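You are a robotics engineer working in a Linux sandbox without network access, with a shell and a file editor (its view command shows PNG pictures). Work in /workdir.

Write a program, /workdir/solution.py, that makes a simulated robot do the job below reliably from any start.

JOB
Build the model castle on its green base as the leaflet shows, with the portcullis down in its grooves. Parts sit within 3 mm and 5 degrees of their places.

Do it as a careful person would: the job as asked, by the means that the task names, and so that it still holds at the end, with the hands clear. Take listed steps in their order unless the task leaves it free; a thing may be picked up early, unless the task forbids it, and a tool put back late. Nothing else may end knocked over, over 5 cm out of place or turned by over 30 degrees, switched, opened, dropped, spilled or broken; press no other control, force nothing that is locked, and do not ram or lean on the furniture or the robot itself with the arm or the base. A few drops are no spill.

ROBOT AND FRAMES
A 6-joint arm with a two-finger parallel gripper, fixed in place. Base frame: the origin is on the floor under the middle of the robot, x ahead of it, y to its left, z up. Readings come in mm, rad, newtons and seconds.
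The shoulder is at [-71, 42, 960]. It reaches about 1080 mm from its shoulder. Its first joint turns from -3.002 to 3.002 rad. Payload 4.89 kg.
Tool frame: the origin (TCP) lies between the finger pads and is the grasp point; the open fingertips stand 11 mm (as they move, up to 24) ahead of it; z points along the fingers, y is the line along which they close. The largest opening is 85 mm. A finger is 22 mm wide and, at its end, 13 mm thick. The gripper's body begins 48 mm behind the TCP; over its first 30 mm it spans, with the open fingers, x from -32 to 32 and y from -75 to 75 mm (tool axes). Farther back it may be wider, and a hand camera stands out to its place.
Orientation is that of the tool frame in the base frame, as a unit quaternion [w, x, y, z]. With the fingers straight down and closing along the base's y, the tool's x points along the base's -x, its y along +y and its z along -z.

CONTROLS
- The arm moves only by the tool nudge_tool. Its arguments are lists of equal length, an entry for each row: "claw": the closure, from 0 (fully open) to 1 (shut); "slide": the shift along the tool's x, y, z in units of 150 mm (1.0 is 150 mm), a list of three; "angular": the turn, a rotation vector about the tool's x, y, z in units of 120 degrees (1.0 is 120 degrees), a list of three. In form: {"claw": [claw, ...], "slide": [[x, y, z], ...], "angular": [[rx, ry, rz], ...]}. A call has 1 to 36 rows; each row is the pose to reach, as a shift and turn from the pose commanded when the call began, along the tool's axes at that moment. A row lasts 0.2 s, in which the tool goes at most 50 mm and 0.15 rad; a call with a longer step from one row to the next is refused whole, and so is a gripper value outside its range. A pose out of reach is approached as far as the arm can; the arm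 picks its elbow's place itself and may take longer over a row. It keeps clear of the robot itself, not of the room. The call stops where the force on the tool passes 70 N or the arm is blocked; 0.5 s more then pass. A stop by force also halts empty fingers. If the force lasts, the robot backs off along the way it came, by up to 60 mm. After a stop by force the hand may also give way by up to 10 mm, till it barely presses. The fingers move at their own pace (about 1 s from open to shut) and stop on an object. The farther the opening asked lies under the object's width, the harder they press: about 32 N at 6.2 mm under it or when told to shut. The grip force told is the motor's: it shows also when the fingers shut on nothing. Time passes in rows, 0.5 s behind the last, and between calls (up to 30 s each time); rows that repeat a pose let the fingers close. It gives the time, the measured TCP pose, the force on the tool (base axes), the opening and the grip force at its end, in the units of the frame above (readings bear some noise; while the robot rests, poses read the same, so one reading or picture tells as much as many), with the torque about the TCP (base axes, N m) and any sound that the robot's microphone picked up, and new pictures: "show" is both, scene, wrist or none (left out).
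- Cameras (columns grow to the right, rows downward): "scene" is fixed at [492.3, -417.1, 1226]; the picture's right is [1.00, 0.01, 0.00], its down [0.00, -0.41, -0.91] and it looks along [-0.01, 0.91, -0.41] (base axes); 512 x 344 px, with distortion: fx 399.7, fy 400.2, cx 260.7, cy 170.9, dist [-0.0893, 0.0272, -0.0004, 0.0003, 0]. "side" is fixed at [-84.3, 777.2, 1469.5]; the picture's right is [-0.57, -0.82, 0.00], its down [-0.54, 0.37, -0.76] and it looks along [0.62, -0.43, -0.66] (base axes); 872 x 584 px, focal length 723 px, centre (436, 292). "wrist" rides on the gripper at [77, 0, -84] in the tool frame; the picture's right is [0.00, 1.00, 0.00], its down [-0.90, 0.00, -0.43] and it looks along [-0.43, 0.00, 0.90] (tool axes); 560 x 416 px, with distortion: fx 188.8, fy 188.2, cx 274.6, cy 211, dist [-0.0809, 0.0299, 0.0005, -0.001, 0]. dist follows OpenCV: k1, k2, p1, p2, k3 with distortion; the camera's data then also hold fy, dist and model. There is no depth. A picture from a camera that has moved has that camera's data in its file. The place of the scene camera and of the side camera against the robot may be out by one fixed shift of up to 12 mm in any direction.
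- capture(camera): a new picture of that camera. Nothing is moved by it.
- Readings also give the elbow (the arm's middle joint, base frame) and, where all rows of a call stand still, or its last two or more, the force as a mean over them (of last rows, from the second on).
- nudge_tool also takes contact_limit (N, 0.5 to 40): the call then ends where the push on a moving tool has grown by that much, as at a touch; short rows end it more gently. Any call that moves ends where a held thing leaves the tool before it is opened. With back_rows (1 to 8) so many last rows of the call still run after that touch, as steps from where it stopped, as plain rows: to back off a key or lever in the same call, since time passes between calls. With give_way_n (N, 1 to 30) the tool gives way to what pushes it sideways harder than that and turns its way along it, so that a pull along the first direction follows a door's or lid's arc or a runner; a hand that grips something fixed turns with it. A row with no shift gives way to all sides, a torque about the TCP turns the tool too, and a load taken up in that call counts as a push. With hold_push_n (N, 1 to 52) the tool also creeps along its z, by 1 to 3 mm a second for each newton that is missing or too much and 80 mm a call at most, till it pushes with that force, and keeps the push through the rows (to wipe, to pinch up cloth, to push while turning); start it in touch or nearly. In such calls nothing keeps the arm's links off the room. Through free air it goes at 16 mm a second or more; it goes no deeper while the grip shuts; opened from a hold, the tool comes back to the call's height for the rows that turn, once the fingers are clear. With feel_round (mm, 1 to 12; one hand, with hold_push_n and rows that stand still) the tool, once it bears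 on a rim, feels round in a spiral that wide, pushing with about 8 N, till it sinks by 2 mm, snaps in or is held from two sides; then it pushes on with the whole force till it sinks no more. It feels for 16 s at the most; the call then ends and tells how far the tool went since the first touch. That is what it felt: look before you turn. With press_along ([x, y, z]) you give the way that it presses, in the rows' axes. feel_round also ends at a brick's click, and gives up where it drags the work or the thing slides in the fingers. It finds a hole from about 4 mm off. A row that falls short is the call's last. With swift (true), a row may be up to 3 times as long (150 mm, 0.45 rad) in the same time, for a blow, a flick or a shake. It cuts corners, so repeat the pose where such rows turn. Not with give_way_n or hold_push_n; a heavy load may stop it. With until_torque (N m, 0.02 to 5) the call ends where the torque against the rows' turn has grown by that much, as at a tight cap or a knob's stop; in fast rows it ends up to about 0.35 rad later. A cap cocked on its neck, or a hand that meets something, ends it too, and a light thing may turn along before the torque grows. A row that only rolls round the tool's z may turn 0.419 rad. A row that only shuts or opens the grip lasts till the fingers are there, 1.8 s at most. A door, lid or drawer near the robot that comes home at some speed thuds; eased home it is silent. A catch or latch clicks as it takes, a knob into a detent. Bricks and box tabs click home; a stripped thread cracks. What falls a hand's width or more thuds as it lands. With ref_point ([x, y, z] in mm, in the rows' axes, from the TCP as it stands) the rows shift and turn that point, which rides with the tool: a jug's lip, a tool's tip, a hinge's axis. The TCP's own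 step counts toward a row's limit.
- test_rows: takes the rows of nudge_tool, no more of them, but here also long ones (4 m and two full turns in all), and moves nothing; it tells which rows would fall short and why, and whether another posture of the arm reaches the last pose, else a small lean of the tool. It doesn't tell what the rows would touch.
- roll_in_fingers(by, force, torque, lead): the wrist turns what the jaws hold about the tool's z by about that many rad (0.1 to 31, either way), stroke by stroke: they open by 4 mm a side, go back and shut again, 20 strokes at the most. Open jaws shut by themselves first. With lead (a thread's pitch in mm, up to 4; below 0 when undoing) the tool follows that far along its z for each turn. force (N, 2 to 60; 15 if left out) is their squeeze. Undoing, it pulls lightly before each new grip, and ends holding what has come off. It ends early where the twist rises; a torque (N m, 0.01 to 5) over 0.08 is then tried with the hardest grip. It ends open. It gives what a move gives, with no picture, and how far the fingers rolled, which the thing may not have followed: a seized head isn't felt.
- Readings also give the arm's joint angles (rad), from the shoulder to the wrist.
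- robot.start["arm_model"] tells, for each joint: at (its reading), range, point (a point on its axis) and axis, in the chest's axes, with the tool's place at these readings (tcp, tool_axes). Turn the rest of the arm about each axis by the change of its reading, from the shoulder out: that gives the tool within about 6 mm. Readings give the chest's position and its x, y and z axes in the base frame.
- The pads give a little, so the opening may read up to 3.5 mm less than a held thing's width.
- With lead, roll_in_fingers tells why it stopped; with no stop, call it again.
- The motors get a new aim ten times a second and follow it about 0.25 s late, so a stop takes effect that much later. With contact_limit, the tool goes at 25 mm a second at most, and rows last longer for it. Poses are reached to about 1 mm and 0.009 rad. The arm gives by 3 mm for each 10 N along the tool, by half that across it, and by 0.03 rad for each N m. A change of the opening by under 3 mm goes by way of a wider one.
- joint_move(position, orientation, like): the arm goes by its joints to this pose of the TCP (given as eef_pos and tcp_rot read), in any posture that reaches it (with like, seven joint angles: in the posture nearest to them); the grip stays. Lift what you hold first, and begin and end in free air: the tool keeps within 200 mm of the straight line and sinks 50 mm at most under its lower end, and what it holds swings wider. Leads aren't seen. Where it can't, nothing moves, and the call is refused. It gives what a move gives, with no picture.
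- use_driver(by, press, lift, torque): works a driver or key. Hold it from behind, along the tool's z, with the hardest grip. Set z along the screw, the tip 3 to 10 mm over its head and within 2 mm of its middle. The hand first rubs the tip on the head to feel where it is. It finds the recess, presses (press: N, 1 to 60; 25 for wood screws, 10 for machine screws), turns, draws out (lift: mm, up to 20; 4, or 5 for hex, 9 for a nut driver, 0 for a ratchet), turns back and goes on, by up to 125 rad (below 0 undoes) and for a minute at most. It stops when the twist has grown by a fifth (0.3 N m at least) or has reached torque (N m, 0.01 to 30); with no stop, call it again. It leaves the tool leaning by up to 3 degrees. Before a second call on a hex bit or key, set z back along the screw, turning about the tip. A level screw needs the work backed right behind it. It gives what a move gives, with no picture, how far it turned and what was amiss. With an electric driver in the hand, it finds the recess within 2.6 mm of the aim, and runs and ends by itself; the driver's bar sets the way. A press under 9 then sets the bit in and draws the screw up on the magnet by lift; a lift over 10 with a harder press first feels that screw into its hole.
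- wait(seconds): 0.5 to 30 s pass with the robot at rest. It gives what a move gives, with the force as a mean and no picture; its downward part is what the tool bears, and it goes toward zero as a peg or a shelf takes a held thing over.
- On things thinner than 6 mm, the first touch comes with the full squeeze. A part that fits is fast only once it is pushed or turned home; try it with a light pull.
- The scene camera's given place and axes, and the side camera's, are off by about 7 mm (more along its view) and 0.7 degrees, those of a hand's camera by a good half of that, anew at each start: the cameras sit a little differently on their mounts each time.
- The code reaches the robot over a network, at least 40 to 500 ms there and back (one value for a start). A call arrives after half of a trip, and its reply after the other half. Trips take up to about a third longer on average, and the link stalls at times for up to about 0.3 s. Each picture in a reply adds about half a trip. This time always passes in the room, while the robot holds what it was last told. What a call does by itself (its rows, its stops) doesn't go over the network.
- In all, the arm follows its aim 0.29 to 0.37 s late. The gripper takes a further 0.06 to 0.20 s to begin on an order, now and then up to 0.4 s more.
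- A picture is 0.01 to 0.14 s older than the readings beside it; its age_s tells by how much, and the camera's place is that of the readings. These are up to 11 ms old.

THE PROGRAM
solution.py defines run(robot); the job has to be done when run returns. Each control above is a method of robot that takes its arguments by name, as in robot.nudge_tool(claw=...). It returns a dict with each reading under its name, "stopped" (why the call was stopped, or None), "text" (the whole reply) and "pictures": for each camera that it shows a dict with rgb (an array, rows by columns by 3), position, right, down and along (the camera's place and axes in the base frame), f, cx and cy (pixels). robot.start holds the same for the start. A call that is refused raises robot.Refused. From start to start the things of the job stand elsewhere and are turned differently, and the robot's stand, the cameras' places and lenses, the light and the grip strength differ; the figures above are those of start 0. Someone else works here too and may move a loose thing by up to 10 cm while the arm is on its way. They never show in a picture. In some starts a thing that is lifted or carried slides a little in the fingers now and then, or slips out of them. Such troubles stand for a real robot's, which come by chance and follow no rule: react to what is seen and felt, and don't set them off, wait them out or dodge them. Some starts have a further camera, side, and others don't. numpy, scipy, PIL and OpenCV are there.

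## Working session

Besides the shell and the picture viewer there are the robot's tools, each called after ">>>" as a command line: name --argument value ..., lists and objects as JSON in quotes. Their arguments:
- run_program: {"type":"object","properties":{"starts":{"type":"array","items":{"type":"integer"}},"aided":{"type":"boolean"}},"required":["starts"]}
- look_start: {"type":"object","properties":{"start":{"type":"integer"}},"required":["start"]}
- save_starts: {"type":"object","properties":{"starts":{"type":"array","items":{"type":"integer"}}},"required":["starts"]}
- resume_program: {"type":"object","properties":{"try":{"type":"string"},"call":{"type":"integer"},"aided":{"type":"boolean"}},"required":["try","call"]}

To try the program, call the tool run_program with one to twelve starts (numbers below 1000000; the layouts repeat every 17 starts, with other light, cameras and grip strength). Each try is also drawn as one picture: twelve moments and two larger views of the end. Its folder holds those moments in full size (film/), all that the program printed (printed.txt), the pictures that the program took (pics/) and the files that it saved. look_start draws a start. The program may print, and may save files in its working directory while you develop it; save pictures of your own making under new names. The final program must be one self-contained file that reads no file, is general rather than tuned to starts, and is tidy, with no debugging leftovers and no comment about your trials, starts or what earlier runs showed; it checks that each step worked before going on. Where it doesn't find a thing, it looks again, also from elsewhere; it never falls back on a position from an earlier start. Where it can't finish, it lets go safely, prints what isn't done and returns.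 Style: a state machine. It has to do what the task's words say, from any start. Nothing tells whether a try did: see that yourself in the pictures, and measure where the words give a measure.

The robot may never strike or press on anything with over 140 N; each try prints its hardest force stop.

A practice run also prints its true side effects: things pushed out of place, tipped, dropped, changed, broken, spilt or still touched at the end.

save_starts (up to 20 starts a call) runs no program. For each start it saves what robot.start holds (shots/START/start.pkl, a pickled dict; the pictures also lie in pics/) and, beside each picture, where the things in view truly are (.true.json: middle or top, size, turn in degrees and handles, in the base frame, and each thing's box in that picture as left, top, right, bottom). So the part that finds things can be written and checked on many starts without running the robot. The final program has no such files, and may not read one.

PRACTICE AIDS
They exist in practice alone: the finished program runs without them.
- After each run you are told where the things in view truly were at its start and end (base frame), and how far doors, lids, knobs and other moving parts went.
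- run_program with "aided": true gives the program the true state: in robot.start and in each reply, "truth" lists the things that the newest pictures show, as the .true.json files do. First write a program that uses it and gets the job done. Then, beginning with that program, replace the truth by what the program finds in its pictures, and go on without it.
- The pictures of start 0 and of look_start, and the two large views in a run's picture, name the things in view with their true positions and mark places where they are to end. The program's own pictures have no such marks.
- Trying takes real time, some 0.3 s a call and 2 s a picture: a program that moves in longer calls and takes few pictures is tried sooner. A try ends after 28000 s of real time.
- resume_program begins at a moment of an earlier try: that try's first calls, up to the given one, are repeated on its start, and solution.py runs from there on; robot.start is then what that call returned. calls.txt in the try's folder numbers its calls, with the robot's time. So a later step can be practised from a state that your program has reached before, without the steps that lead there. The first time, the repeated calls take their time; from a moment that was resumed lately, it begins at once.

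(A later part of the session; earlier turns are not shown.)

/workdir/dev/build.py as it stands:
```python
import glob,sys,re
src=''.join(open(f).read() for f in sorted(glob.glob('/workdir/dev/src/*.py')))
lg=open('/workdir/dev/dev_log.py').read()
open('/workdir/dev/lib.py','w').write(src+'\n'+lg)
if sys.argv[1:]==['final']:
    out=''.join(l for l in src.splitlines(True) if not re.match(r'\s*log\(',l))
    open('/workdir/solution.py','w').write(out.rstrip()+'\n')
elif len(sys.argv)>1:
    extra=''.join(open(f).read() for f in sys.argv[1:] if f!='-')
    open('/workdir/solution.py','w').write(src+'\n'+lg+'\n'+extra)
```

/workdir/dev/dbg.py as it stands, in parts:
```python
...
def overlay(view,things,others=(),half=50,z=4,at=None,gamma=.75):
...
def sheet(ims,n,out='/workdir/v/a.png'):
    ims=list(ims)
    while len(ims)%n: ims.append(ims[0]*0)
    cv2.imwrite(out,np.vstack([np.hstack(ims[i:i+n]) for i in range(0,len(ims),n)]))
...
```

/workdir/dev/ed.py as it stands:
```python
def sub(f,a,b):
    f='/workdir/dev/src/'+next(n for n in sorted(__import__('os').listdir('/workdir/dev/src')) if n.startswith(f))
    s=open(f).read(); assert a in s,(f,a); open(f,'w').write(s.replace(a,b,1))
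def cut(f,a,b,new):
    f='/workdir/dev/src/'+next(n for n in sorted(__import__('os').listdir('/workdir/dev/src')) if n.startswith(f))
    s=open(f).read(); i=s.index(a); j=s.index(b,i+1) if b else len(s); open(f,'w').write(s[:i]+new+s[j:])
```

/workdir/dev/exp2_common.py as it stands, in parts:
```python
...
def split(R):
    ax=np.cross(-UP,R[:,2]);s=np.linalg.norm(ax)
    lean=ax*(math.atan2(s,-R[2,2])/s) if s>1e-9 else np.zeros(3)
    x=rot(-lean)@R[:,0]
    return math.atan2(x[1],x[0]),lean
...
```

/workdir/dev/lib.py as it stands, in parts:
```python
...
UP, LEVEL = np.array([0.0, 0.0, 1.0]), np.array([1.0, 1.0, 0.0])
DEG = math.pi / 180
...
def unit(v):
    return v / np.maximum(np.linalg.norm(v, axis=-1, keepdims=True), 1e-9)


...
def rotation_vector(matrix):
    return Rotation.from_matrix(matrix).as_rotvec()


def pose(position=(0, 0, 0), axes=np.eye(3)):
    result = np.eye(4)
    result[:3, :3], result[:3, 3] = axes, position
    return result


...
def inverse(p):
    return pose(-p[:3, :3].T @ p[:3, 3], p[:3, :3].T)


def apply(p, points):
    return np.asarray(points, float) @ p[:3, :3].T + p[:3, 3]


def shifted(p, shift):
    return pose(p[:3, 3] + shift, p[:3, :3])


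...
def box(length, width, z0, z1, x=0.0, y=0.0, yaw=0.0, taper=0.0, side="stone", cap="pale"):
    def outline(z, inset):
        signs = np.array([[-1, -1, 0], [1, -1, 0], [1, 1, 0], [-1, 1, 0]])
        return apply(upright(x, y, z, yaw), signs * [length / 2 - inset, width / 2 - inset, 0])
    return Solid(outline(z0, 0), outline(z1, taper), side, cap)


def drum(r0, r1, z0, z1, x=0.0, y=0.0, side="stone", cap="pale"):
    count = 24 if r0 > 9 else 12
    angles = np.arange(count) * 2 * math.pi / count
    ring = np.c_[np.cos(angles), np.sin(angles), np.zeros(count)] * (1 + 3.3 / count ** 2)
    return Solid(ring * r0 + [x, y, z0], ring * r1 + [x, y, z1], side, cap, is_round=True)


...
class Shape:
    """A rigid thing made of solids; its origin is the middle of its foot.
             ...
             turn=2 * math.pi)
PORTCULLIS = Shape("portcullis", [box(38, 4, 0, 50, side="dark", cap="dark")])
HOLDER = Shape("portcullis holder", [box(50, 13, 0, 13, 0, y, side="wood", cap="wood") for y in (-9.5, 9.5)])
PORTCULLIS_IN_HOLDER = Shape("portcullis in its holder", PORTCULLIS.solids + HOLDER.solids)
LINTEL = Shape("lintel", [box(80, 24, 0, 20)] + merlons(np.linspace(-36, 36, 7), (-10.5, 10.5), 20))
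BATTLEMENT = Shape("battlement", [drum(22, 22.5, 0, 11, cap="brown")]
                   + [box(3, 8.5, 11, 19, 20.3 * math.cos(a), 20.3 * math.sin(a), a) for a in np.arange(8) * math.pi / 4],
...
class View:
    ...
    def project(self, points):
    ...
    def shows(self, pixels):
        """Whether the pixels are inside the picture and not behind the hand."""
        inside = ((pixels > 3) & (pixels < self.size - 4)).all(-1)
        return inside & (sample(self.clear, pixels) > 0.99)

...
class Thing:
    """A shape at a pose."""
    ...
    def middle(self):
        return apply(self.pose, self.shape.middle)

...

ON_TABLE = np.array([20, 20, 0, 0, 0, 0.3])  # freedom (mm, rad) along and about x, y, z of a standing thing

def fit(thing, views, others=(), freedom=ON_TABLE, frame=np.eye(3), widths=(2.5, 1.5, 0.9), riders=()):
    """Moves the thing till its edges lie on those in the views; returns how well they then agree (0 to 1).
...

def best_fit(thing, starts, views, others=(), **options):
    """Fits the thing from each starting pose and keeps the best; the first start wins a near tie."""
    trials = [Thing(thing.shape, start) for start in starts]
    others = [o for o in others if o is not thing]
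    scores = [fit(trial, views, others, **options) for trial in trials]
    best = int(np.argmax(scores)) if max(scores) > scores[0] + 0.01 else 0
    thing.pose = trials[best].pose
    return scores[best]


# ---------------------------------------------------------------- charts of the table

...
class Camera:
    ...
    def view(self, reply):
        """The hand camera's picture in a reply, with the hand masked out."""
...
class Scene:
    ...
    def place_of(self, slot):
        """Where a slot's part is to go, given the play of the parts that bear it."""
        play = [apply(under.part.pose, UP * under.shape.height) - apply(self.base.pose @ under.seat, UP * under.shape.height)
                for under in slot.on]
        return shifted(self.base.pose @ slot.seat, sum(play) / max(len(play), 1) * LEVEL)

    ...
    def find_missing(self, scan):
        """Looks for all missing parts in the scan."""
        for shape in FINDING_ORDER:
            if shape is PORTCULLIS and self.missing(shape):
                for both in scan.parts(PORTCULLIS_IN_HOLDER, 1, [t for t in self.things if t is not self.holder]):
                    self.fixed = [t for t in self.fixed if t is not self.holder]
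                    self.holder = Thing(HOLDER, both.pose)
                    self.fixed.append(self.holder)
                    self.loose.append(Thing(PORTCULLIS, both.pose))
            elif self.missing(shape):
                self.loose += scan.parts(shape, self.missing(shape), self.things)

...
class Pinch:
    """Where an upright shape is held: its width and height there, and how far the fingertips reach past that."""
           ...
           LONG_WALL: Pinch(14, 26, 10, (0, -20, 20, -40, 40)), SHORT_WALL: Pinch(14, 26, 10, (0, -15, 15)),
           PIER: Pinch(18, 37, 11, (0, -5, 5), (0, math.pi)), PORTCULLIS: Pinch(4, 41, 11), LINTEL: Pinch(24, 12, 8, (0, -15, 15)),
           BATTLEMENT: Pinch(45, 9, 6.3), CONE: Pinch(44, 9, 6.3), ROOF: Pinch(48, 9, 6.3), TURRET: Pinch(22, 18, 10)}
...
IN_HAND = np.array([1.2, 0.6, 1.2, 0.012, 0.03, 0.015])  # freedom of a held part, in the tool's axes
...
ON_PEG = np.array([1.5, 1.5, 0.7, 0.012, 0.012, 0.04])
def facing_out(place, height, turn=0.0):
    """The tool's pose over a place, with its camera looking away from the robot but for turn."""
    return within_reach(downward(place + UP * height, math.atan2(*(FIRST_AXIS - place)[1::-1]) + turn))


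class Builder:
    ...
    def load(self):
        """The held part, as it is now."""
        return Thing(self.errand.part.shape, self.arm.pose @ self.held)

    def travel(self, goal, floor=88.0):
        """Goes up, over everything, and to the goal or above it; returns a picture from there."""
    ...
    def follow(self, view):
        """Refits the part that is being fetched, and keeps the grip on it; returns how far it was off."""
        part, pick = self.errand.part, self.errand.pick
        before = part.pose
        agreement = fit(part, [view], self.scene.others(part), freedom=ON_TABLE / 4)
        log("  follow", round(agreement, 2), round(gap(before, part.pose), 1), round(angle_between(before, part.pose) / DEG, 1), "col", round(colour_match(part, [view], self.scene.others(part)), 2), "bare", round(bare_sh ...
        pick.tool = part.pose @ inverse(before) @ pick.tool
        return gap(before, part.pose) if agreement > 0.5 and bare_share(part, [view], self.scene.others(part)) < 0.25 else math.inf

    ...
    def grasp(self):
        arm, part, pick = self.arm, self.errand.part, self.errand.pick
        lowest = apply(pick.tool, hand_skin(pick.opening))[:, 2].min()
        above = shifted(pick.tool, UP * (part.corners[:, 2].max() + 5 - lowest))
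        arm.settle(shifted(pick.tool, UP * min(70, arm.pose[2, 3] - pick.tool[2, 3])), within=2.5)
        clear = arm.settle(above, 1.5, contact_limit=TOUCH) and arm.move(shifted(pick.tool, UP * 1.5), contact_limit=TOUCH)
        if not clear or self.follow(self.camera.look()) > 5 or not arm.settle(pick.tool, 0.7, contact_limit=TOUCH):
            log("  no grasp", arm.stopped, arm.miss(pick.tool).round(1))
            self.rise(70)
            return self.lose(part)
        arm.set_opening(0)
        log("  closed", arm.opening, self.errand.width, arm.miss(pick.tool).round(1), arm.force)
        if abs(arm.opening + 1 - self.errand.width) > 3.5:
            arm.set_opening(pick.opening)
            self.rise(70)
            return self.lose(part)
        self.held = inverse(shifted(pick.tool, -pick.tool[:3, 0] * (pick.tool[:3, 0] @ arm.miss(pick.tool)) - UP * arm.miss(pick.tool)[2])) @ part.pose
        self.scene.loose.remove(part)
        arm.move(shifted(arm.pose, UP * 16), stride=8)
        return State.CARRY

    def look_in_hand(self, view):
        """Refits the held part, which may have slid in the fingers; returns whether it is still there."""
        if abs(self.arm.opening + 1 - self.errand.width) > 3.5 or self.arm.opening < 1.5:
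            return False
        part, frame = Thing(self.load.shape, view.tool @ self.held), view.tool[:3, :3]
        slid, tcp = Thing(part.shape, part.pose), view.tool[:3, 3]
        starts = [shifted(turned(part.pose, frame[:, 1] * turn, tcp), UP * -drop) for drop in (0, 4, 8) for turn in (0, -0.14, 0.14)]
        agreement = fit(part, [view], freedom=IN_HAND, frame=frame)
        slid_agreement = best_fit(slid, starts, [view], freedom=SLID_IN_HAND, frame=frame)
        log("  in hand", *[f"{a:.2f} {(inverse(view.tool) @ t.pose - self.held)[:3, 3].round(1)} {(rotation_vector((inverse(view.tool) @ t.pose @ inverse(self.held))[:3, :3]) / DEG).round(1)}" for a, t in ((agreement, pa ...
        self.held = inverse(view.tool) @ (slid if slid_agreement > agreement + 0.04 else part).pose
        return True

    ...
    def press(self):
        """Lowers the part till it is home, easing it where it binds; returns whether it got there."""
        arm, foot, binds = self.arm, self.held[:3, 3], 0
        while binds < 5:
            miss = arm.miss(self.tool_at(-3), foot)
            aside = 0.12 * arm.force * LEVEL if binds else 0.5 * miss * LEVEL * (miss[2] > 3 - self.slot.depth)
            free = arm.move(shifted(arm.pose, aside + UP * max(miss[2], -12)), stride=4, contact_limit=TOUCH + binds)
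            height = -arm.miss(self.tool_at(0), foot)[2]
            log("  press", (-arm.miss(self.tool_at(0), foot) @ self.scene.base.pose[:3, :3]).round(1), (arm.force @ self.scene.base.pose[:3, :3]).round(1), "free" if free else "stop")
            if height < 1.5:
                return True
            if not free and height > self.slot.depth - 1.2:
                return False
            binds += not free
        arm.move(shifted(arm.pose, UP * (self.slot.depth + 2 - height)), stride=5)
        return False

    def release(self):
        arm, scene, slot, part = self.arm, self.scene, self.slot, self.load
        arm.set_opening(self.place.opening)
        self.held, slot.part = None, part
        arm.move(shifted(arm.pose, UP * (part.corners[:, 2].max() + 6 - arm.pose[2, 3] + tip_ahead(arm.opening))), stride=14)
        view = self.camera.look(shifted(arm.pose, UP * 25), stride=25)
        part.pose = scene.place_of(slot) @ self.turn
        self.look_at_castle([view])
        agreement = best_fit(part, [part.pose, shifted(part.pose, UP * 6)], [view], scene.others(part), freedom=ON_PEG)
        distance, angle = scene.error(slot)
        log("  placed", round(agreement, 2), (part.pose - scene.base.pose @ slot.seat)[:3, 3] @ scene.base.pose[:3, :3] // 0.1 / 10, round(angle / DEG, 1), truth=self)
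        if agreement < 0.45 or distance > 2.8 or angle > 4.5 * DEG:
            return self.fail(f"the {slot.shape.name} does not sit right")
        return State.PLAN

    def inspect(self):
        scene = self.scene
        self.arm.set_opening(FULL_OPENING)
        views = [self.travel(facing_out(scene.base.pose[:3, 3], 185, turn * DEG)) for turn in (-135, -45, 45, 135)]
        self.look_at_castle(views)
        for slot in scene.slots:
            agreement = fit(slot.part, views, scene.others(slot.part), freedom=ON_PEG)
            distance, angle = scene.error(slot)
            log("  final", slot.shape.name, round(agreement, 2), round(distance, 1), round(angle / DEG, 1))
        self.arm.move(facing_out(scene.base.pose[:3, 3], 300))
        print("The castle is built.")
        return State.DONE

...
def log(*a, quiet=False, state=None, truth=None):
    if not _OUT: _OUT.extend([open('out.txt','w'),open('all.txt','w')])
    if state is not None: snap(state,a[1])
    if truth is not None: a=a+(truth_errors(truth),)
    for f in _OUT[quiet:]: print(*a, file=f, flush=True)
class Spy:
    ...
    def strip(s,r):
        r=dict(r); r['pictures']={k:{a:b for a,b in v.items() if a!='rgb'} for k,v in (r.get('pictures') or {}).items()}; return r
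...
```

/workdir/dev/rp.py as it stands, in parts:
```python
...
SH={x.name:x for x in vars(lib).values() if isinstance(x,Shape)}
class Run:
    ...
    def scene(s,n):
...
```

View /workdir/v/a.png

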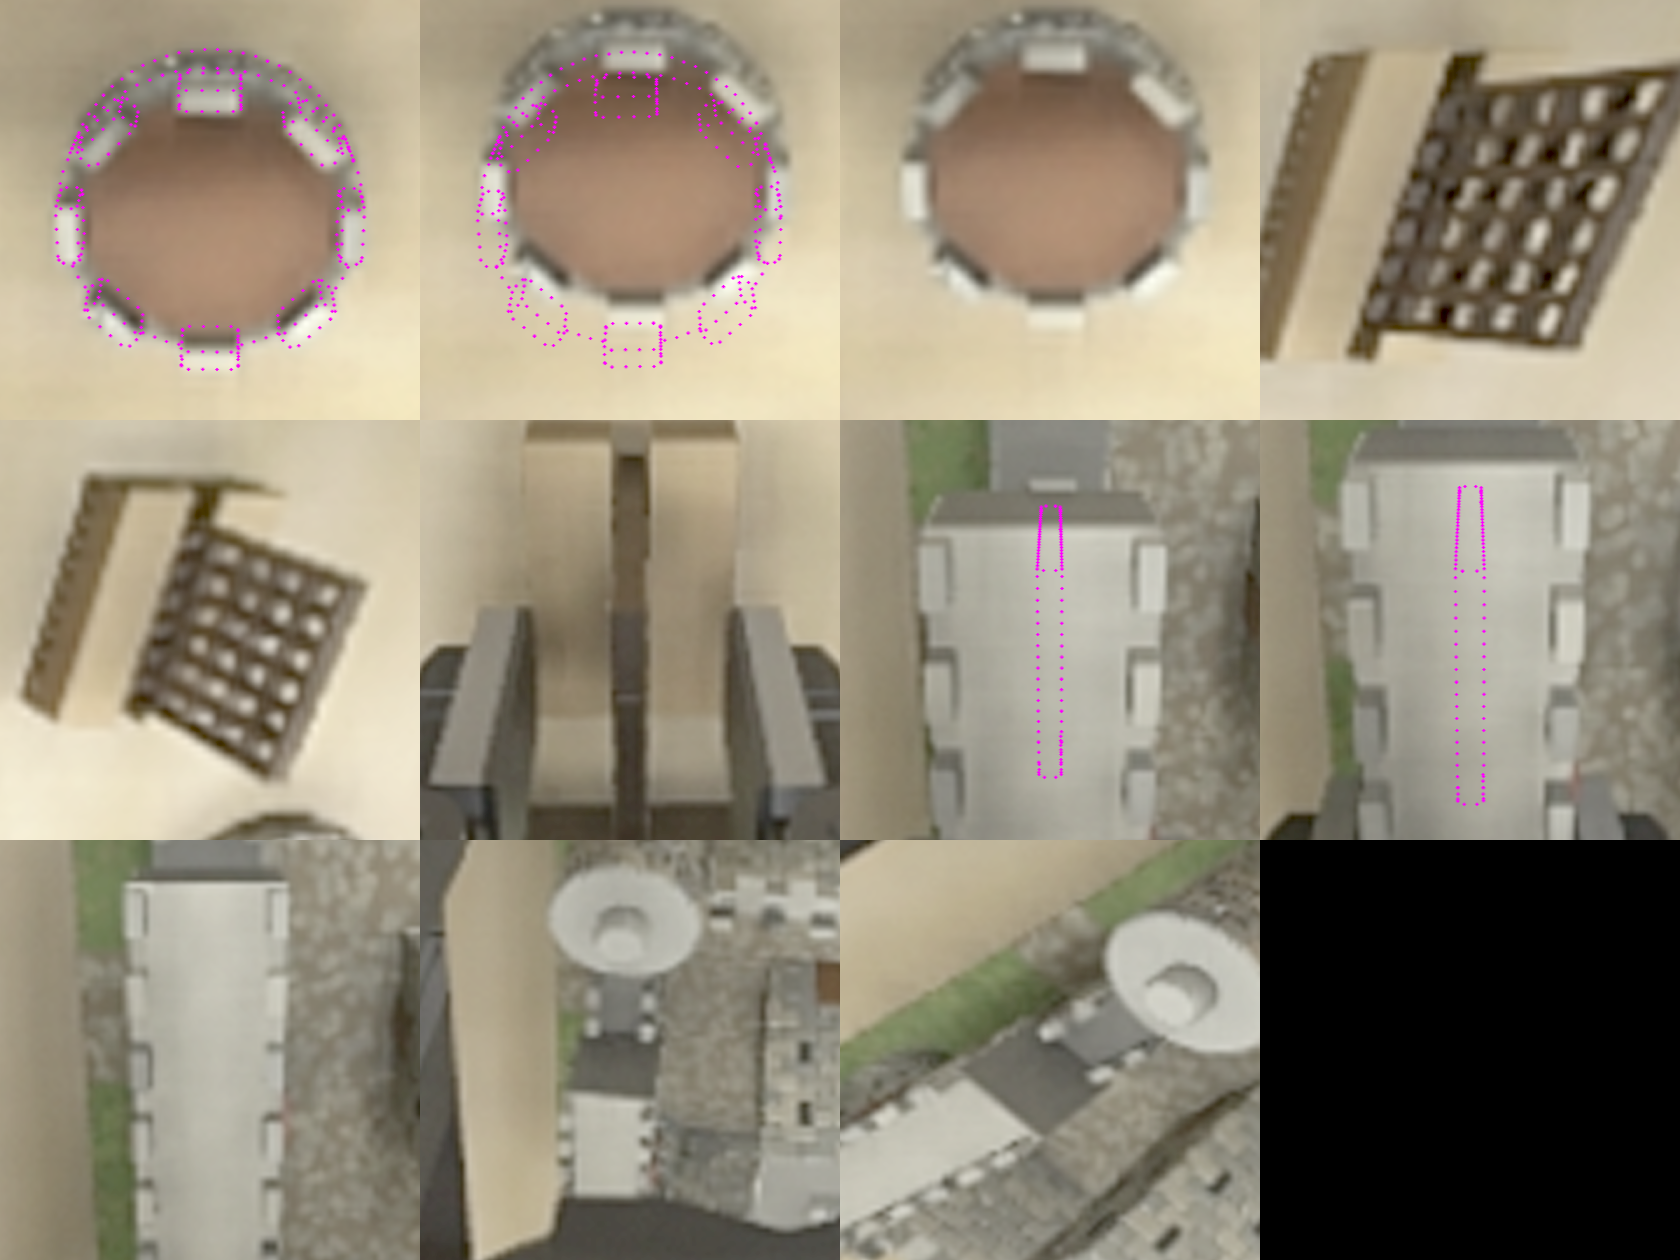

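```bash
cd /workdir/dev; python3 - <<'E'
from rp import *
ims=[]
L,cam,b,V,C=load(31)
F,Lo=pickle.load(open('/tmp/S31.pkl','rb'))
for name,dirs in (('lintel',[(0,1),(0,-1)]),('keep',[(0,1),(0,-1),(1,0),(-1,0)]),('keep roof',[(0,1),(0,-1),(1,0),(-1,0)]),('turret',[(0,1),(0,-1)])):
    t=[Thing(SH[n],p) for n,p in Lo if n==name][0]
    for d in dirs:
        nrm=t.pose[:3,:2]@d
        v=max([v for v in V+C if v.shows(v.project(t.middle[None]))[0]],key=lambda v:unit(v.eye-t.middle)@nrm/np.linalg.norm(v.eye-t.middle))
        ims.append(overlay(v,[],half=40,z=4,at=t.middle,gamma=.6))
sheet(ims,6)
E
```

```text
(no output)
```

View /workdir/v/a.png

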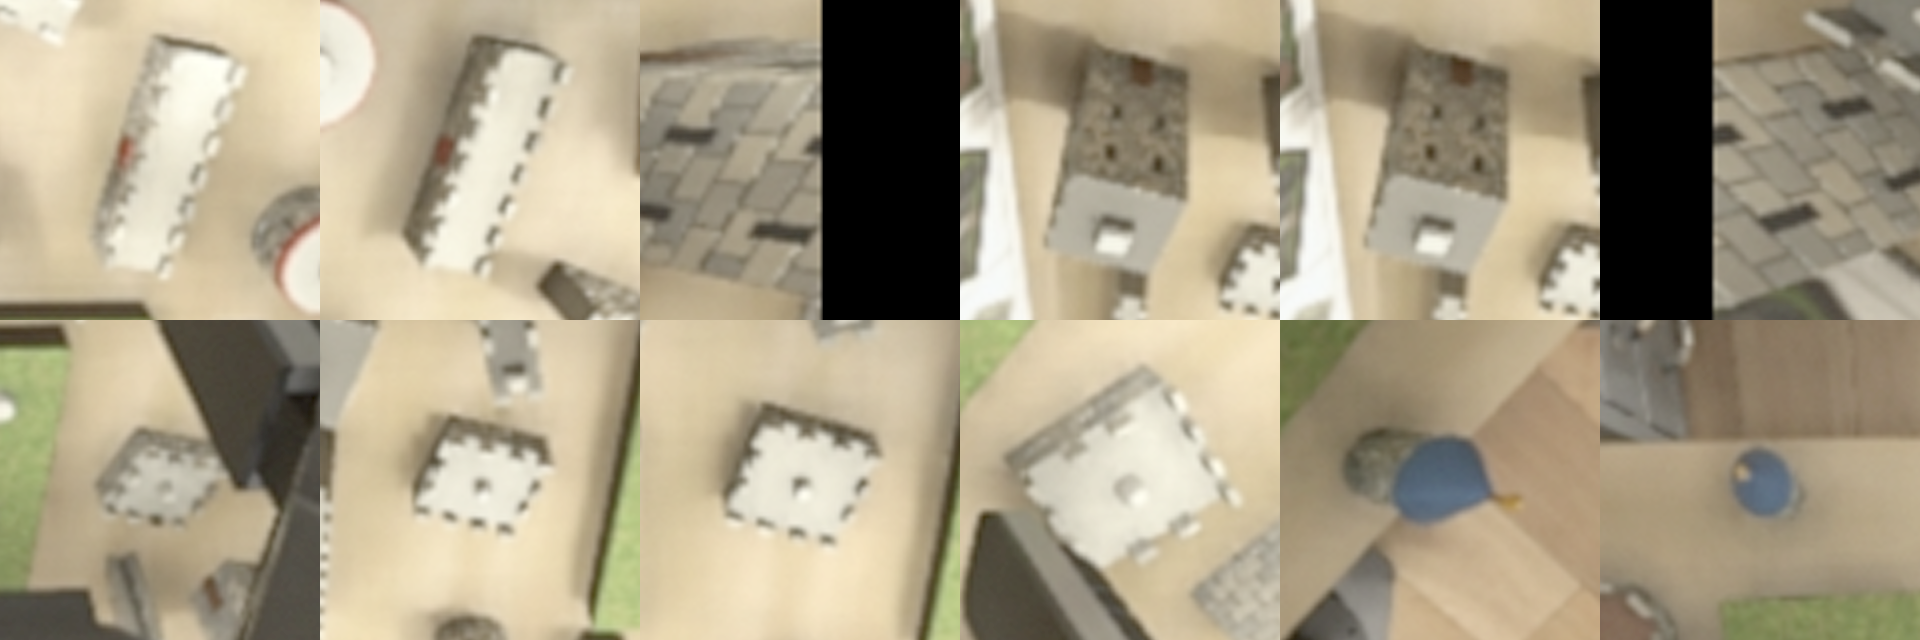

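```bash
cd /workdir/dev; python3 - <<'E'
from ed import *
cut('20','PORTCULLIS = Shape','LINTEL =','''PORTCULLIS = Shape("portcullis", [box(38, 4, 0, 47, side="dark", cap="dark")])
HOLDER_FLOOR = 3.0
HOLDER = Shape("portcullis holder", [box(50, 13, 0, 13, 0, y, side="wood", cap="wood") for y in (-9.5, 9.5)])
PORTCULLIS_IN_HOLDER = Shape("portcullis in its holder",
                             [box(38, 4, HOLDER_FLOOR, HOLDER_FLOOR + 47, side="dark", cap="dark")] + HOLDER.solids)
''')
sub('60','Thing(PORTCULLIS, both.pose)','Thing(PORTCULLIS, shifted(both.pose, UP * HOLDER_FLOOR))')
sub('65','PORTCULLIS: Pinch(4, 41, 11)','PORTCULLIS: Pinch(4, 38, 11)')
sub('20','[drum(22, 22.5, 0, 11, cap="brown")]','[drum(22, 22.5, 0, 11, cap="stone"), drum(19.5, 19.5, 11, 11.5, side="brown", cap="brown")]')
cut('30','def best_fit','','''def best_fit(thing, starts, views, others=(), **options):
    """Fits the thing from each starting pose and keeps the best; a narrow fit from the first wins a near tie."""
    trials = [Thing(thing.shape, start) for start in [starts[0], *starts]]
    others = [o for o in others if o is not thing]
    scores = [fit(trials[0], views, others, **{**options, "widths": NARROW})] + [fit(trial, views, others, **options) for trial in trials[1:]]
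    best = int(np.argmax(scores)) if max(scores) > scores[0] + 0.015 else 0
    thing.pose = trials[best].pose
    return scores[best]


''')
sub('30','ON_TABLE = ','NARROW = (1.1, 0.9)  # widths (pixels) within which a fit from a well-known pose looks for edges\nON_TABLE = ')
sub('70','agreement = fit(part, [view], self.scene.others(part), freedom=ON_TABLE / 4)','agreement = best_fit(part, [before], [view], self.scene.others(part), freedom=ON_TABLE / 4)')
sub('70','self.held = inverse(shifted(pick.tool,','self.held = self.gripped = inverse(shifted(pick.tool,')
sub('70','Thing(self.load.shape, view.tool @ self.held), view','Thing(self.load.shape, view.tool @ self.gripped), view')
sub('70','agreement = fit(part, [view], freedom=IN_HAND, frame=frame)','agreement = fit(part, [view], freedom=IN_HAND, frame=frame, widths=NARROW)')
sub('70','''        self.held = inverse(view.tool) @ (slid if slid_agreement > agreement + 0.04 else part).pose
''','''        self.held = inverse(view.tool) @ part.pose
        if slid_agreement > agreement + 0.04 and part.shape is not PORTCULLIS:
            log("  SLID")
            self.held = self.gripped = inverse(view.tool) @ slid.pose
''')
sub('70','(inverse(view.tool) @ t.pose - self.held)[:3, 3].round(1)} {(rotation_vector((inverse(view.tool) @ t.pose @ inverse(self.held))','(inverse(view.tool) @ t.pose - self.gripped)[:3, 3].round(1)} {(rotation_vector((inverse(view.tool) @ t.pose @ inverse(self.gripped))')
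sub('70','''            if height < 1.5:
                return True
''','''            if height < (-2 if free else 1.2 if not binds else 2.6):
                return True
''')
sub('70','''        views = [self.travel(facing_out(scene.base.pose[:3, 3], 185, turn * DEG)) for turn in (-135, -45, 45, 135)]
''','''        views = [self.travel(facing_out(apply(scene.base.pose, (x, y, 0)), 175, turn * DEG))
                 for x, y, turn in ((-40, 20, -120), (-30, -40, -40), (0, -70, 0), (30, -40, 40), (40, 20, 120))]
''')
sub('70','agreement = fit(slot.part, views, scene.others(slot.part), freedom=ON_PEG)','agreement = best_fit(slot.part, [slot.part.pose], views, scene.others(slot.part), freedom=ON_PEG)')
sub('70','''        if agreement < 0.45 or distance > 2.8 or angle > 4.5 * DEG:''','''        if slot.shape is PORTCULLIS:
            part.pose = scene.place_of(slot) @ self.turn
        elif agreement < 0.45 or distance > 2.8 or angle > 4.5 * DEG:''')
E
python3 build.py -; cat > sm.py <<'E'
"""summarise runs: python3 sm.py 011"""
import sys,glob,re
for d in sorted(glob.glob(f'/workdir/runs/{sys.argv[1]}*')):
    L=open(d+'/out.txt').read().splitlines();print('==',d.split('/')[-1],L[-1],'|',open(d+'/printed.txt').read().strip()[:90])
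    cur='';overs=0;out=[];prev=''
    for l in L:
        if l.startswith('['):
            m=l.split();cur=m[0]+' '+' '.join(m[2:])
            if m[2]=='SEARCH' or m[2]=='SET_DOWN': out.append(cur)
            if m[2]=='RELEASE' and overs>1: out.append(f'{cur}: {overs} tries')
            if m[2]=='RELEASE' or m[2]=='PLAN': overs=0
            continue
        w=l.split()
        if not w: continue
        bad=False
        if w[0]=='over': overs+=1
        if w[0]=='follow': bad=float(w[1])<.6 or float(w[2])>2.5
        if w[0]=='castle': bad=float(w[1])<.65 or max(abs(float(x)) for x in re.findall(r'-?\d+\.\d*',l)[1:])>2
        if w[0]=='in': bad=float(w[2])<.62
        if w[0]=='placed': bad=float(w[1])<.6 or max(abs(float(x)) for x in re.findall(r'-?\d+\.\d*',l.split('TRUTH')[0])[1:])>2
        if w[0]=='final': bad=float(w[-3])<.55 or float(w[-2])>2 or float(w[-1])>3
        if w[0]=='SLID': out.append(f'{cur}: SLID {prev.strip()}')
        if w[0] in('dropped','no','Traceback','File','NOTE') or 'Error' in l or 'TRUTH' in l or 'STOP' in l: bad=True
        if bad: out.append(f'{cur}: {l.strip()}')
        prev=l
    n=int(sys.argv[2]) if len(sys.argv)>2 else 14
    for o in out[:n]: print('  ',o[:200])
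    if len(out)>n: print('   ...',len(out)-n,'more')
E
```

```text
(no output)
```

>>> run_program --starts '[0,23,25,3,4,5,9,10]' --aided true

```text
start 0: the program ran to its end; ended at 814 s after 437 calls; force stops 0; side effects: none; picture: runs/011_start0/film.png
truly, at the start (base frame, mm): castle base middle [484.0, 357.0, 752.0], turned -45.0 degrees; tall tower drum middle [426.0, 617.0, 768.0], turned 33.0 degrees; tall tower drum middle [485.0, 646.0, 768.0], turned 38.0 degrees; tall tower drum middle [748.0, 376.0, 768.0], turned -28.0 degrees; tall tower drum middle [865.0, 380.0, 768.0], turned -141.0 degrees; short tower drum middle [393.0, 702.0, 757.0], turned 90.0 degrees; red cone roof middle [427.0, 527.0, 761.0], turned 54.0 degrees; round battlement middle [258.0, 478.0, 749.0], turned 45.0 degrees; short castle wall middle [361.0, 564.0, 761.0], turned -163.0 degrees; gate pier middle [510.0, 573.0, 767.0], turned 31.0 degrees; short tower drum middle [740.0, 274.0, 757.0], turned -39.0 degrees; red cone roof middle [681.0, 330.0, 761.0], turned -146.0 degrees; round battlement middle [565.0, 198.0, 749.0], turned -162.0 degrees; short castle wall middle [693.0, 190.0, 761.0], turned 54.0 degrees; gate pier middle [662.0, 240.0, 767.0], turned -34.0 degrees; long castle wall middle [600.0, 588.0, 761.0], turned 138.0 degrees
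truly, at the end (base frame, mm): castle base middle [484.0, 357.0, 752.0], turned -45.0 degrees; tall tower drum middle [587.0, 339.0, 786.0], turned 2.0 degrees; tall tower drum middle [466.0, 460.0, 786.0], turned 39.0 degrees; tall tower drum middle [382.0, 375.0, 786.0], turned -14.0 degrees; tall tower drum middle [502.0, 254.0, 786.0], turned 174.0 degrees; short tower drum middle [467.0, 459.0, 825.0], turned 61.0 degrees; red cone roof middle [587.0, 339.0, 857.0], turned 86.0 degrees; round battlement middle [502.0, 254.0, 817.0], turned -90.0 degrees; short castle wall middle [424.0, 417.0, 779.0], turned -135.0 degrees; gate pier middle [413.0, 343.0, 785.0], turned 136.0 degrees; short tower drum middle [587.0, 340.0, 825.0], turned -39.0 degrees; red cone roof middle [467.0, 459.0, 857.0], turned -75.0 degrees; round battlement middle [382.0, 375.0, 817.0], turned -180.0 degrees; short castle wall middle [544.0, 297.0, 779.0], turned 45.0 degrees; gate pier middle [470.0, 286.0, 785.0], turned -45.0 degrees; long castle wall middle [527.0, 400.0, 779.0], turned -45.0 degrees
Stopped, since the cone roof does not sit right. Not built in: keep roof, turret

start 23: the program ran to its end; ended at 962 s after 514 calls; force stops 0; side effects: none; picture: runs/011_start23/film.png
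truly, at the start (base frame, mm): castle base middle [430.0, 388.0, 752.0], turned -39.0 degrees; tall tower drum middle [444.0, 696.0, 768.0], turned -91.0 degrees; tall tower drum middle [345.0, 691.0, 768.0], turned -137.0 degrees; tall tower drum middle [829.0, 394.0, 768.0], turned -49.0 degrees; tall tower drum middle [752.0, 431.0, 768.0], turned 142.0 degrees; short tower drum middle [408.0, 781.0, 757.0], turned -145.0 degrees; red cone roof middle [394.0, 632.0, 761.0], turned -43.0 degrees; round battlement middle [259.0, 470.0, 749.0], turned 174.0 degrees; short castle wall middle [278.0, 585.0, 761.0], turned -136.0 degrees; gate pier middle [632.0, 552.0, 767.0], turned 125.0 degrees; short tower drum middle [627.0, 296.0, 757.0], turned 130.0 degrees; red cone roof middle [704.0, 333.0, 761.0], turned -176.0 degrees; round battlement middle [568.0, 159.0, 749.0], turned 169.0 degrees; short castle wall middle [605.0, 246.0, 761.0], turned 142.0 degrees; gate pier middle [525.0, 233.0, 767.0], turned 34.0 degrees; long castle wall middle [525.0, 615.0, 761.0], turned -37.0 degrees
truly, at the end (base frame, mm): castle base middle [430.0, 388.0, 752.0], turned -39.0 degrees; tall tower drum middle [534.0, 380.0, 786.0], turned -151.0 degrees; tall tower drum middle [402.0, 489.0, 786.0], turned -140.0 degrees; tall tower drum middle [326.0, 396.0, 786.0], turned -4.0 degrees; tall tower drum middle [457.0, 287.0, 786.0], turned 96.0 degrees; short tower drum middle [535.0, 380.0, 825.0], turned -174.0 degrees; red cone roof middle [535.0, 380.0, 857.0], turned -71.0 degrees; round battlement middle [326.0, 396.0, 817.0], turned 96.0 degrees; short castle wall middle [365.0, 442.0, 779.0], turned -129.0 degrees; gate pier middle [423.0, 316.0, 785.0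], turned -39.0 degrees; short tower drum middle [403.0, 489.0, 825.0], turned 145.0 degrees; red cone roof middle [403.0, 489.0, 857.0], turned -160.0 degrees; round battlement middle [457.0, 287.0, 817.0], turned 141.0 degrees; short castle wall middle [496.0, 334.0, 779.0], turned -129.0 degrees; gate pier middle [361.0, 367.0, 785.0], turned 141.0 degrees; long castle wall middle [468.0, 434.0, 779.0], turned -39.0 degrees
The castle is built.

start 25: the program ran to its end; ended at 452 s after 266 calls; force stops 0; side effects: none; picture: runs/011_start25/film.png
truly, at the start (base frame, mm): castle base middle [554.0, 425.0, 752.0], turned -50.0 degrees; tall tower drum middle [494.0, 691.0, 768.0], turned 132.0 degrees; tall tower drum middle [532.0, 743.0, 768.0], turned -161.0 degrees; tall tower drum middle [802.0, 498.0, 768.0], turned 129.0 degrees; tall tower drum middle [890.0, 437.0, 768.0], turned 58.0 degrees; short tower drum middle [429.0, 847.0, 757.0], turned 128.0 degrees; red cone roof middle [590.0, 706.0, 761.0], turned -144.0 degrees; round battlement middle [370.0, 592.0, 749.0], turned 34.0 degrees; short castle wall middle [399.0, 652.0, 761.0], turned -39.0 degrees; gate pier middle [364.0, 514.0, 767.0], turned 43.0 degrees; short tower drum middle [831.0, 325.0, 757.0], turned -127.0 degrees; red cone roof middle [744.0, 362.0, 761.0], turned -138.0 degrees; round battlement middle [718.0, 229.0, 749.0], turned -16.0 degrees; short castle wall middle [786.0, 287.0, 761.0], turned 125.0 degrees; gate pier middle [767.0, 553.0, 767.0], turned -172.0 degrees; long castle wall middle [689.0, 634.0, 761.0], turned -49.0 degrees
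truly, at the end (base frame, mm): castle base middle [554.0, 425.0, 752.0], turned -50.0 degrees; tall tower drum middle [546.0, 529.0, 786.0], turned 118.0 degrees; tall tower drum middle [655.0, 398.0, 786.0], turned 168.0 degrees; tall tower drum middle [453.0, 451.0, 786.0], turned 144.0 degrees; tall tower drum middle [562.0, 321.0, 786.0], turned 58.0 degrees; short tower drum middle [429.0, 847.0, 757.0], turned 128.0 degrees; red cone roof middle [590.0, 706.0, 761.0], turned -144.0 degrees; round battlement middle [370.0, 592.0, 749.0], turned 34.0 degrees; short castle wall middle [491.0, 498.0, 779.0], turned -139.0 degrees; gate pier middle [364.0, 514.0, 767.0], turned 43.0 degrees; short tower drum middle [831.0, 325.0, 757.0], turned -127.0 degrees; red cone roof middle [744.0, 362.0, 761.0], turned -138.0 degrees; round battlement middle [718.0, 229.0, 749.0], turned -16.0 degrees; short castle wall middle [786.0, 287.0, 761.0], turned 125.0 degrees; gate pier middle [767.0, 553.0, 767.0], turned -172.0 degrees; long castle wall middle [600.0, 463.0, 779.0], turned -50.0 degrees
Stopped, since there is no room to set the short wall down. Not built in: short wall, short wall, gate pier, gate pier, portcullis, lintel, battlement, battlement, short drum, short drum, cone roof, cone roof, keep roof, turret

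start 3: the program ran to its end; ended at 1045 s after 475 calls; force stops 0; side effects: cs tower0 on the floor; picture: runs/011_start3/film.png
truly, at the start (base frame, mm): castle base middle [440.0, 452.0, 752.0], turned -48.0 degrees; tall tower drum middle [359.0, 828.0, 768.0], turned -52.0 degrees; tall tower drum middle [434.0, 693.0, 768.0], turned 119.0 degrees; tall tower drum middle [668.0, 514.0, 768.0], turned -63.0 degrees; tall tower drum middle [742.0, 485.0, 768.0], turned -47.0 degrees; short tower drum middle [371.0, 629.0, 757.0], turned 160.0 degrees; red cone roof middle [448.0, 804.0, 761.0], turned 131.0 degrees; round battlement middle [198.0, 595.0, 749.0], turned -16.0 degrees; short castle wall middle [263.0, 685.0, 761.0], turned -141.0 degrees; gate pier middle [282.0, 532.0, 767.0], turned 111.0 degrees; short tower drum middle [774.0, 430.0, 757.0], turned -51.0 degrees; red cone roof middle [574.0, 548.0, 761.0], turned 50.0 degrees; round battlement middle [636.0, 365.0, 749.0], turned -114.0 degrees; short castle wall middle [600.0, 260.0, 761.0], turned -94.0 degrees; gate pier middle [559.0, 334.0, 767.0], turned 135.0 degrees; long castle wall middle [511.0, 640.0, 761.0], turned -166.0 degrees
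truly, at the end (base frame, mm): castle base middle [440.0, 452.0, 752.0], turned -48.0 degrees; tall tower drum middle [-195.0, 335.0, 20.0], turned 145.0 degrees; tall tower drum middle [542.0, 428.0, 786.0], turned 89.0 degrees; tall tower drum middle [429.0, 556.0, 786.0], turned -49.0 degrees; tall tower drum middle [452.0, 348.0, 786.0], turned -2.0 degrees; short tower drum middle [371.0, 629.0, 757.0], turned 160.0 degrees; red cone roof middle [448.0, 804.0, 761.0], turned 131.0 degrees; round battlement middle [198.0, 595.0, 749.0], turned -16.0 degrees; short castle wall middle [497.0, 388.0, 779.0], turned -138.0 degrees; gate pier middle [273.0, 564.0, 749.0], turned 11.0 degrees; short tower drum middle [774.0, 430.0, 757.0], turned -51.0 degrees; red cone roof middle [574.0, 548.0, 761.0], turned 50.0 degrees; round battlement middle [636.0, 365.0, 749.0], turned -114.0 degrees; short castle wall middle [384.0, 516.0, 779.0], turned -138.0 degrees; gate pier middle [369.0, 442.0, 785.0], turned 131.0 degrees; long castle wall middle [485.0, 491.0, 779.0], turned 131.0 degrees
Stopped, since I could not find a missing part. Not built in: gate pier, portcullis, lintel, battlement, battlement, short drum, short drum, cone roof, cone roof, keep roof, turret

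start 4: the program ran to its end; ended at 862 s after 343 calls; force stops 0; side effects: none; picture: runs/011_start4/film.png
truly, at the start (base frame, mm): castle base middle [536.0, 361.0, 752.0], turned -46.0 degrees; tall tower drum middle [416.0, 696.0, 768.0], turned -53.0 degrees; tall tower drum middle [571.0, 517.0, 768.0], turned -133.0 degrees; tall tower drum middle [776.0, 447.0, 768.0], turned 118.0 degrees; tall tower drum middle [838.0, 348.0, 768.0], turned 144.0 degrees; short tower drum middle [306.0, 569.0, 757.0], turned -44.0 degrees; red cone roof middle [471.0, 577.0, 761.0], turned 169.0 degrees; round battlement middle [340.0, 474.0, 749.0], turned -127.0 degrees; short castle wall middle [505.0, 656.0, 761.0], turned 129.0 degrees; gate pier middle [401.0, 762.0, 767.0], turned 74.0 degrees; short tower drum middle [785.0, 317.0, 757.0], turned -45.0 degrees; red cone roof middle [730.0, 391.0, 761.0], turned -35.0 degrees; round battlement middle [615.0, 169.0, 749.0], turned 128.0 degrees; short castle wall middle [741.0, 204.0, 761.0], turned -139.0 degrees; gate pier middle [712.0, 298.0, 767.0], turned -9.0 degrees; long castle wall middle [615.0, 629.0, 761.0], turned 139.0 degrees
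truly, at the end (base frame, mm): castle base middle [536.0, 361.0, 752.0], turned -46.0 degrees; tall tower drum middle [416.0, 696.0, 768.0], turned -53.0 degrees; tall tower drum middle [434.0, 380.0, 786.0], turned -134.0 degrees; tall tower drum middle [639.0, 341.0, 786.0], turned 104.0 degrees; tall tower drum middle [521.0, 463.0, 786.0], turned 160.0 degrees; short tower drum middle [306.0, 569.0, 757.0], turned -44.0 degrees; red cone roof middle [471.0, 577.0, 761.0], turned 169.0 degrees; round battlement middle [340.0, 474.0, 749.0], turned -127.0 degrees; short castle wall middle [505.0, 656.0, 761.0], turned 129.0 degrees; gate pier middle [401.0, 762.0, 767.0], turned 74.0 degrees; short tower drum middle [785.0, 317.0, 757.0], turned -45.0 degrees; red cone roof middle [730.0, 391.0, 761.0], turned -35.0 degrees; round battlement middle [615.0, 169.0, 749.0], turned 128.0 degrees; short castle wall middle [741.0, 204.0, 761.0], turned -139.0 degrees; gate pier middle [712.0, 298.0, 767.0], turned -9.0 degrees; long castle wall middle [615.0, 629.0, 761.0], turned 139.0 degrees
Stopped, since I could not find a missing part. Not built in: tall drum, long wall, short wall, short wall, gate pier, gate pier, portcullis, lintel, battlement, battlement, short drum, short drum, cone roof, cone roof, keep roof, turret

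start 5: the program ran to its end; ended at 1534 s after 997 calls; force stops 0; side effects: none; picture: runs/011_start5/film.png
truly, at the start (base frame, mm): castle base middle [414.0, 428.0, 752.0], turned -45.0 degrees; tall tower drum middle [332.0, 623.0, 768.0], turned -169.0 degrees; tall tower drum middle [451.0, 595.0, 768.0], turned -146.0 degrees; tall tower drum middle [677.0, 461.0, 768.0], turned 155.0 degrees; tall tower drum middle [727.0, 375.0, 768.0], turned -40.0 degrees; short tower drum middle [336.0, 832.0, 757.0], turned -31.0 degrees; red cone roof middle [163.0, 568.0, 761.0], turned -39.0 degrees; round battlement middle [224.0, 501.0, 749.0], turned 81.0 degrees; short castle wall middle [234.0, 613.0, 761.0], turned -15.0 degrees; gate pier middle [329.0, 719.0, 767.0], turned -165.0 degrees; short tower drum middle [794.0, 443.0, 757.0], turned -101.0 degrees; red cone roof middle [460.0, 244.0, 761.0], turned 61.0 degrees; round battlement middle [528.0, 198.0, 749.0], turned -15.0 degrees; short castle wall middle [650.0, 365.0, 761.0], turned 111.0 degrees; gate pier middle [574.0, 286.0, 767.0], turned 21.0 degrees; long castle wall middle [537.0, 657.0, 761.0], turned 122.0 degrees
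truly, at the end (base frame, mm): castle base middle [416.0, 426.0, 752.0], turned -44.0 degrees; tall tower drum middle [436.0, 323.0, 786.0], turned 164.0 degrees; tall tower drum middle [397.0, 528.0, 786.0], turned -145.0 degrees; tall tower drum middle [313.0, 442.0, 786.0], turned 171.0 degrees; tall tower drum middle [519.0, 410.0, 786.0], turned -28.0 degrees; short tower drum middle [336.0, 832.0, 757.0], turned -31.0 degrees; red cone roof middle [163.0, 568.0, 761.0], turned -39.0 degrees; round battlement middle [224.0, 501.0, 749.0], turned 81.0 degrees; short castle wall middle [355.0, 485.0, 779.0], turned 46.0 degrees; gate pier middle [404.0, 355.0, 785.0], turned -44.0 degrees; short tower drum middle [794.0, 443.0, 757.0], turned -101.0 degrees; red cone roof middle [460.0, 244.0, 761.0], turned 61.0 degrees; round battlement middle [528.0, 198.0, 749.0], turned -15.0 degrees; short castle wall middle [477.0, 366.0, 779.0], turned 46.0 degrees; gate pier middle [346.0, 410.0, 785.0], turned 136.0 degrees; long castle wall middle [458.0, 469.0, 779.0], turned -45.0 degrees
Stopped, since there is no room to set the lintel down. Not built in: lintel, battlement, battlement, short drum, short drum, cone roof, cone roof, keep roof, turret

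start 9: the program ran to its end; ended at 409 s after 191 calls; force stops 0; side effects: none; picture: runs/011_start9/film.png
truly, at the start (base frame, mm): castle base middle [432.0, 396.0, 752.0], turned -42.0 degrees; tall tower drum middle [325.0, 749.0, 768.0], turned 136.0 degrees; tall tower drum middle [493.0, 687.0, 768.0], turned -12.0 degrees; tall tower drum middle [728.0, 416.0, 768.0], turned -45.0 degrees; tall tower drum middle [784.0, 358.0, 768.0], turned 106.0 degrees; short tower drum middle [361.0, 676.0, 757.0], turned 146.0 degrees; red cone roof middle [465.0, 601.0, 761.0], turned 120.0 degrees; round battlement middle [235.0, 467.0, 749.0], turned 13.0 degrees; short castle wall middle [302.0, 609.0, 761.0], turned 51.0 degrees; gate pier middle [346.0, 563.0, 767.0], turned -37.0 degrees; short tower drum middle [608.0, 270.0, 757.0], turned 95.0 degrees; red cone roof middle [689.0, 341.0, 761.0], turned 20.0 degrees; round battlement middle [575.0, 149.0, 749.0], turned 39.0 degrees; short castle wall middle [524.0, 226.0, 761.0], turned -29.0 degrees; gate pier middle [465.0, 203.0, 767.0], turned -54.0 degrees; long castle wall middle [617.0, 573.0, 761.0], turned -41.0 degrees
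truly, at the end (base frame, mm): castle base middle [432.0, 394.0, 752.0], turned -42.0 degrees; tall tower drum middle [454.0, 292.0, 786.0], turned 119.0 degrees; tall tower drum middle [409.0, 495.0, 786.0], turned -11.0 degrees; tall tower drum middle [329.0, 407.0, 786.0], turned -46.0 degrees; tall tower drum middle [535.0, 381.0, 786.0], turned 127.0 degrees; short tower drum middle [361.0, 676.0, 757.0], turned 146.0 degrees; red cone roof middle [465.0, 601.0, 761.0], turned 120.0 degrees; round battlement middle [235.0, 467.0, 749.0], turned 13.0 degrees; short castle wall middle [302.0, 609.0, 761.0], turned 51.0 degrees; gate pier middle [346.0, 563.0, 767.0], turned -37.0 degrees; short tower drum middle [608.0, 270.0, 757.0], turned 95.0 degrees; red cone roof middle [689.0, 341.0, 761.0], turned 20.0 degrees; round battlement middle [575.0, 149.0, 749.0], turned 39.0 degrees; short castle wall middle [524.0, 226.0, 761.0], turned -29.0 degrees; gate pier middle [465.0, 203.0, 767.0], turned -54.0 degrees; long castle wall middle [480.0, 446.0, 779.0], turned -42.0 degrees
Stopped, since there is no room to set the long wall down. Not built in: long wall, short wall, short wall, gate pier, gate pier, portcullis, lintel, battlement, battlement, short drum, short drum, cone roof, cone roof, keep roof, turret

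start 10: the program ran to its end; ended at 365 s after 196 calls; force stops 0; side effects: none; picture: runs/011_start10/film.png
truly, at the start (base frame, mm): castle base middle [555.0, 357.0, 752.0], turned -45.0 degrees; tall tower drum middle [643.0, 503.0, 768.0], turned 106.0 degrees; tall tower drum middle [547.0, 593.0, 768.0], turned -67.0 degrees; tall tower drum middle [837.0, 352.0, 768.0], turned -125.0 degrees; tall tower drum middle [799.0, 442.0, 768.0], turned 67.0 degrees; short tower drum middle [477.0, 656.0, 757.0], turned -169.0 degrees; red cone roof middle [411.0, 599.0, 761.0], turned -154.0 degrees; round battlement middle [339.0, 466.0, 749.0], turned 121.0 degrees; short castle wall middle [447.0, 735.0, 761.0], turned 176.0 degrees; gate pier middle [389.0, 420.0, 767.0], turned -48.0 degrees; short tower drum middle [856.0, 263.0, 757.0], turned 16.0 degrees; red cone roof middle [724.0, 303.0, 761.0], turned -132.0 degrees; round battlement middle [632.0, 132.0, 749.0], turned 11.0 degrees; short castle wall middle [697.0, 188.0, 761.0], turned -171.0 degrees; gate pier middle [781.0, 230.0, 767.0], turned -57.0 degrees; long castle wall middle [708.0, 530.0, 761.0], turned 122.0 degrees
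truly, at the end (base frame, mm): castle base middle [555.0, 357.0, 752.0], turned -45.0 degrees; tall tower drum middle [658.0, 339.0, 786.0], turned 89.0 degrees; tall tower drum middle [453.0, 375.0, 786.0], turned -96.0 degrees; tall tower drum middle [538.0, 460.0, 786.0], turned -111.0 degrees; tall tower drum middle [573.0, 255.0, 786.0], turned 56.0 degrees; short tower drum middle [477.0, 656.0, 757.0], turned -169.0 degrees; red cone roof middle [411.0, 599.0, 761.0], turned -154.0 degrees; round battlement middle [339.0, 466.0, 749.0], turned 121.0 degrees; short castle wall middle [447.0, 735.0, 761.0], turned 176.0 degrees; gate pier middle [389.0, 420.0, 767.0], turned -48.0 degrees; short tower drum middle [856.0, 263.0, 757.0], turned 16.0 degrees; red cone roof middle [724.0, 303.0, 761.0], turned -132.0 degrees; round battlement middle [632.0, 132.0, 749.0], turned 11.0 degrees; short castle wall middle [697.0, 188.0, 761.0], turned -171.0 degrees; gate pier middle [781.0, 230.0, 767.0], turned -57.0 degrees; long castle wall middle [607.0, 405.0, 779.0], turned 136.0 degrees
Stopped, since there is no room to set the long wall down. Not built in: long wall, short wall, short wall, gate pier, gate pier, portcullis, lintel, battlement, battlement, short drum, short drum, cone roof, cone roof, keep roof, turret
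```

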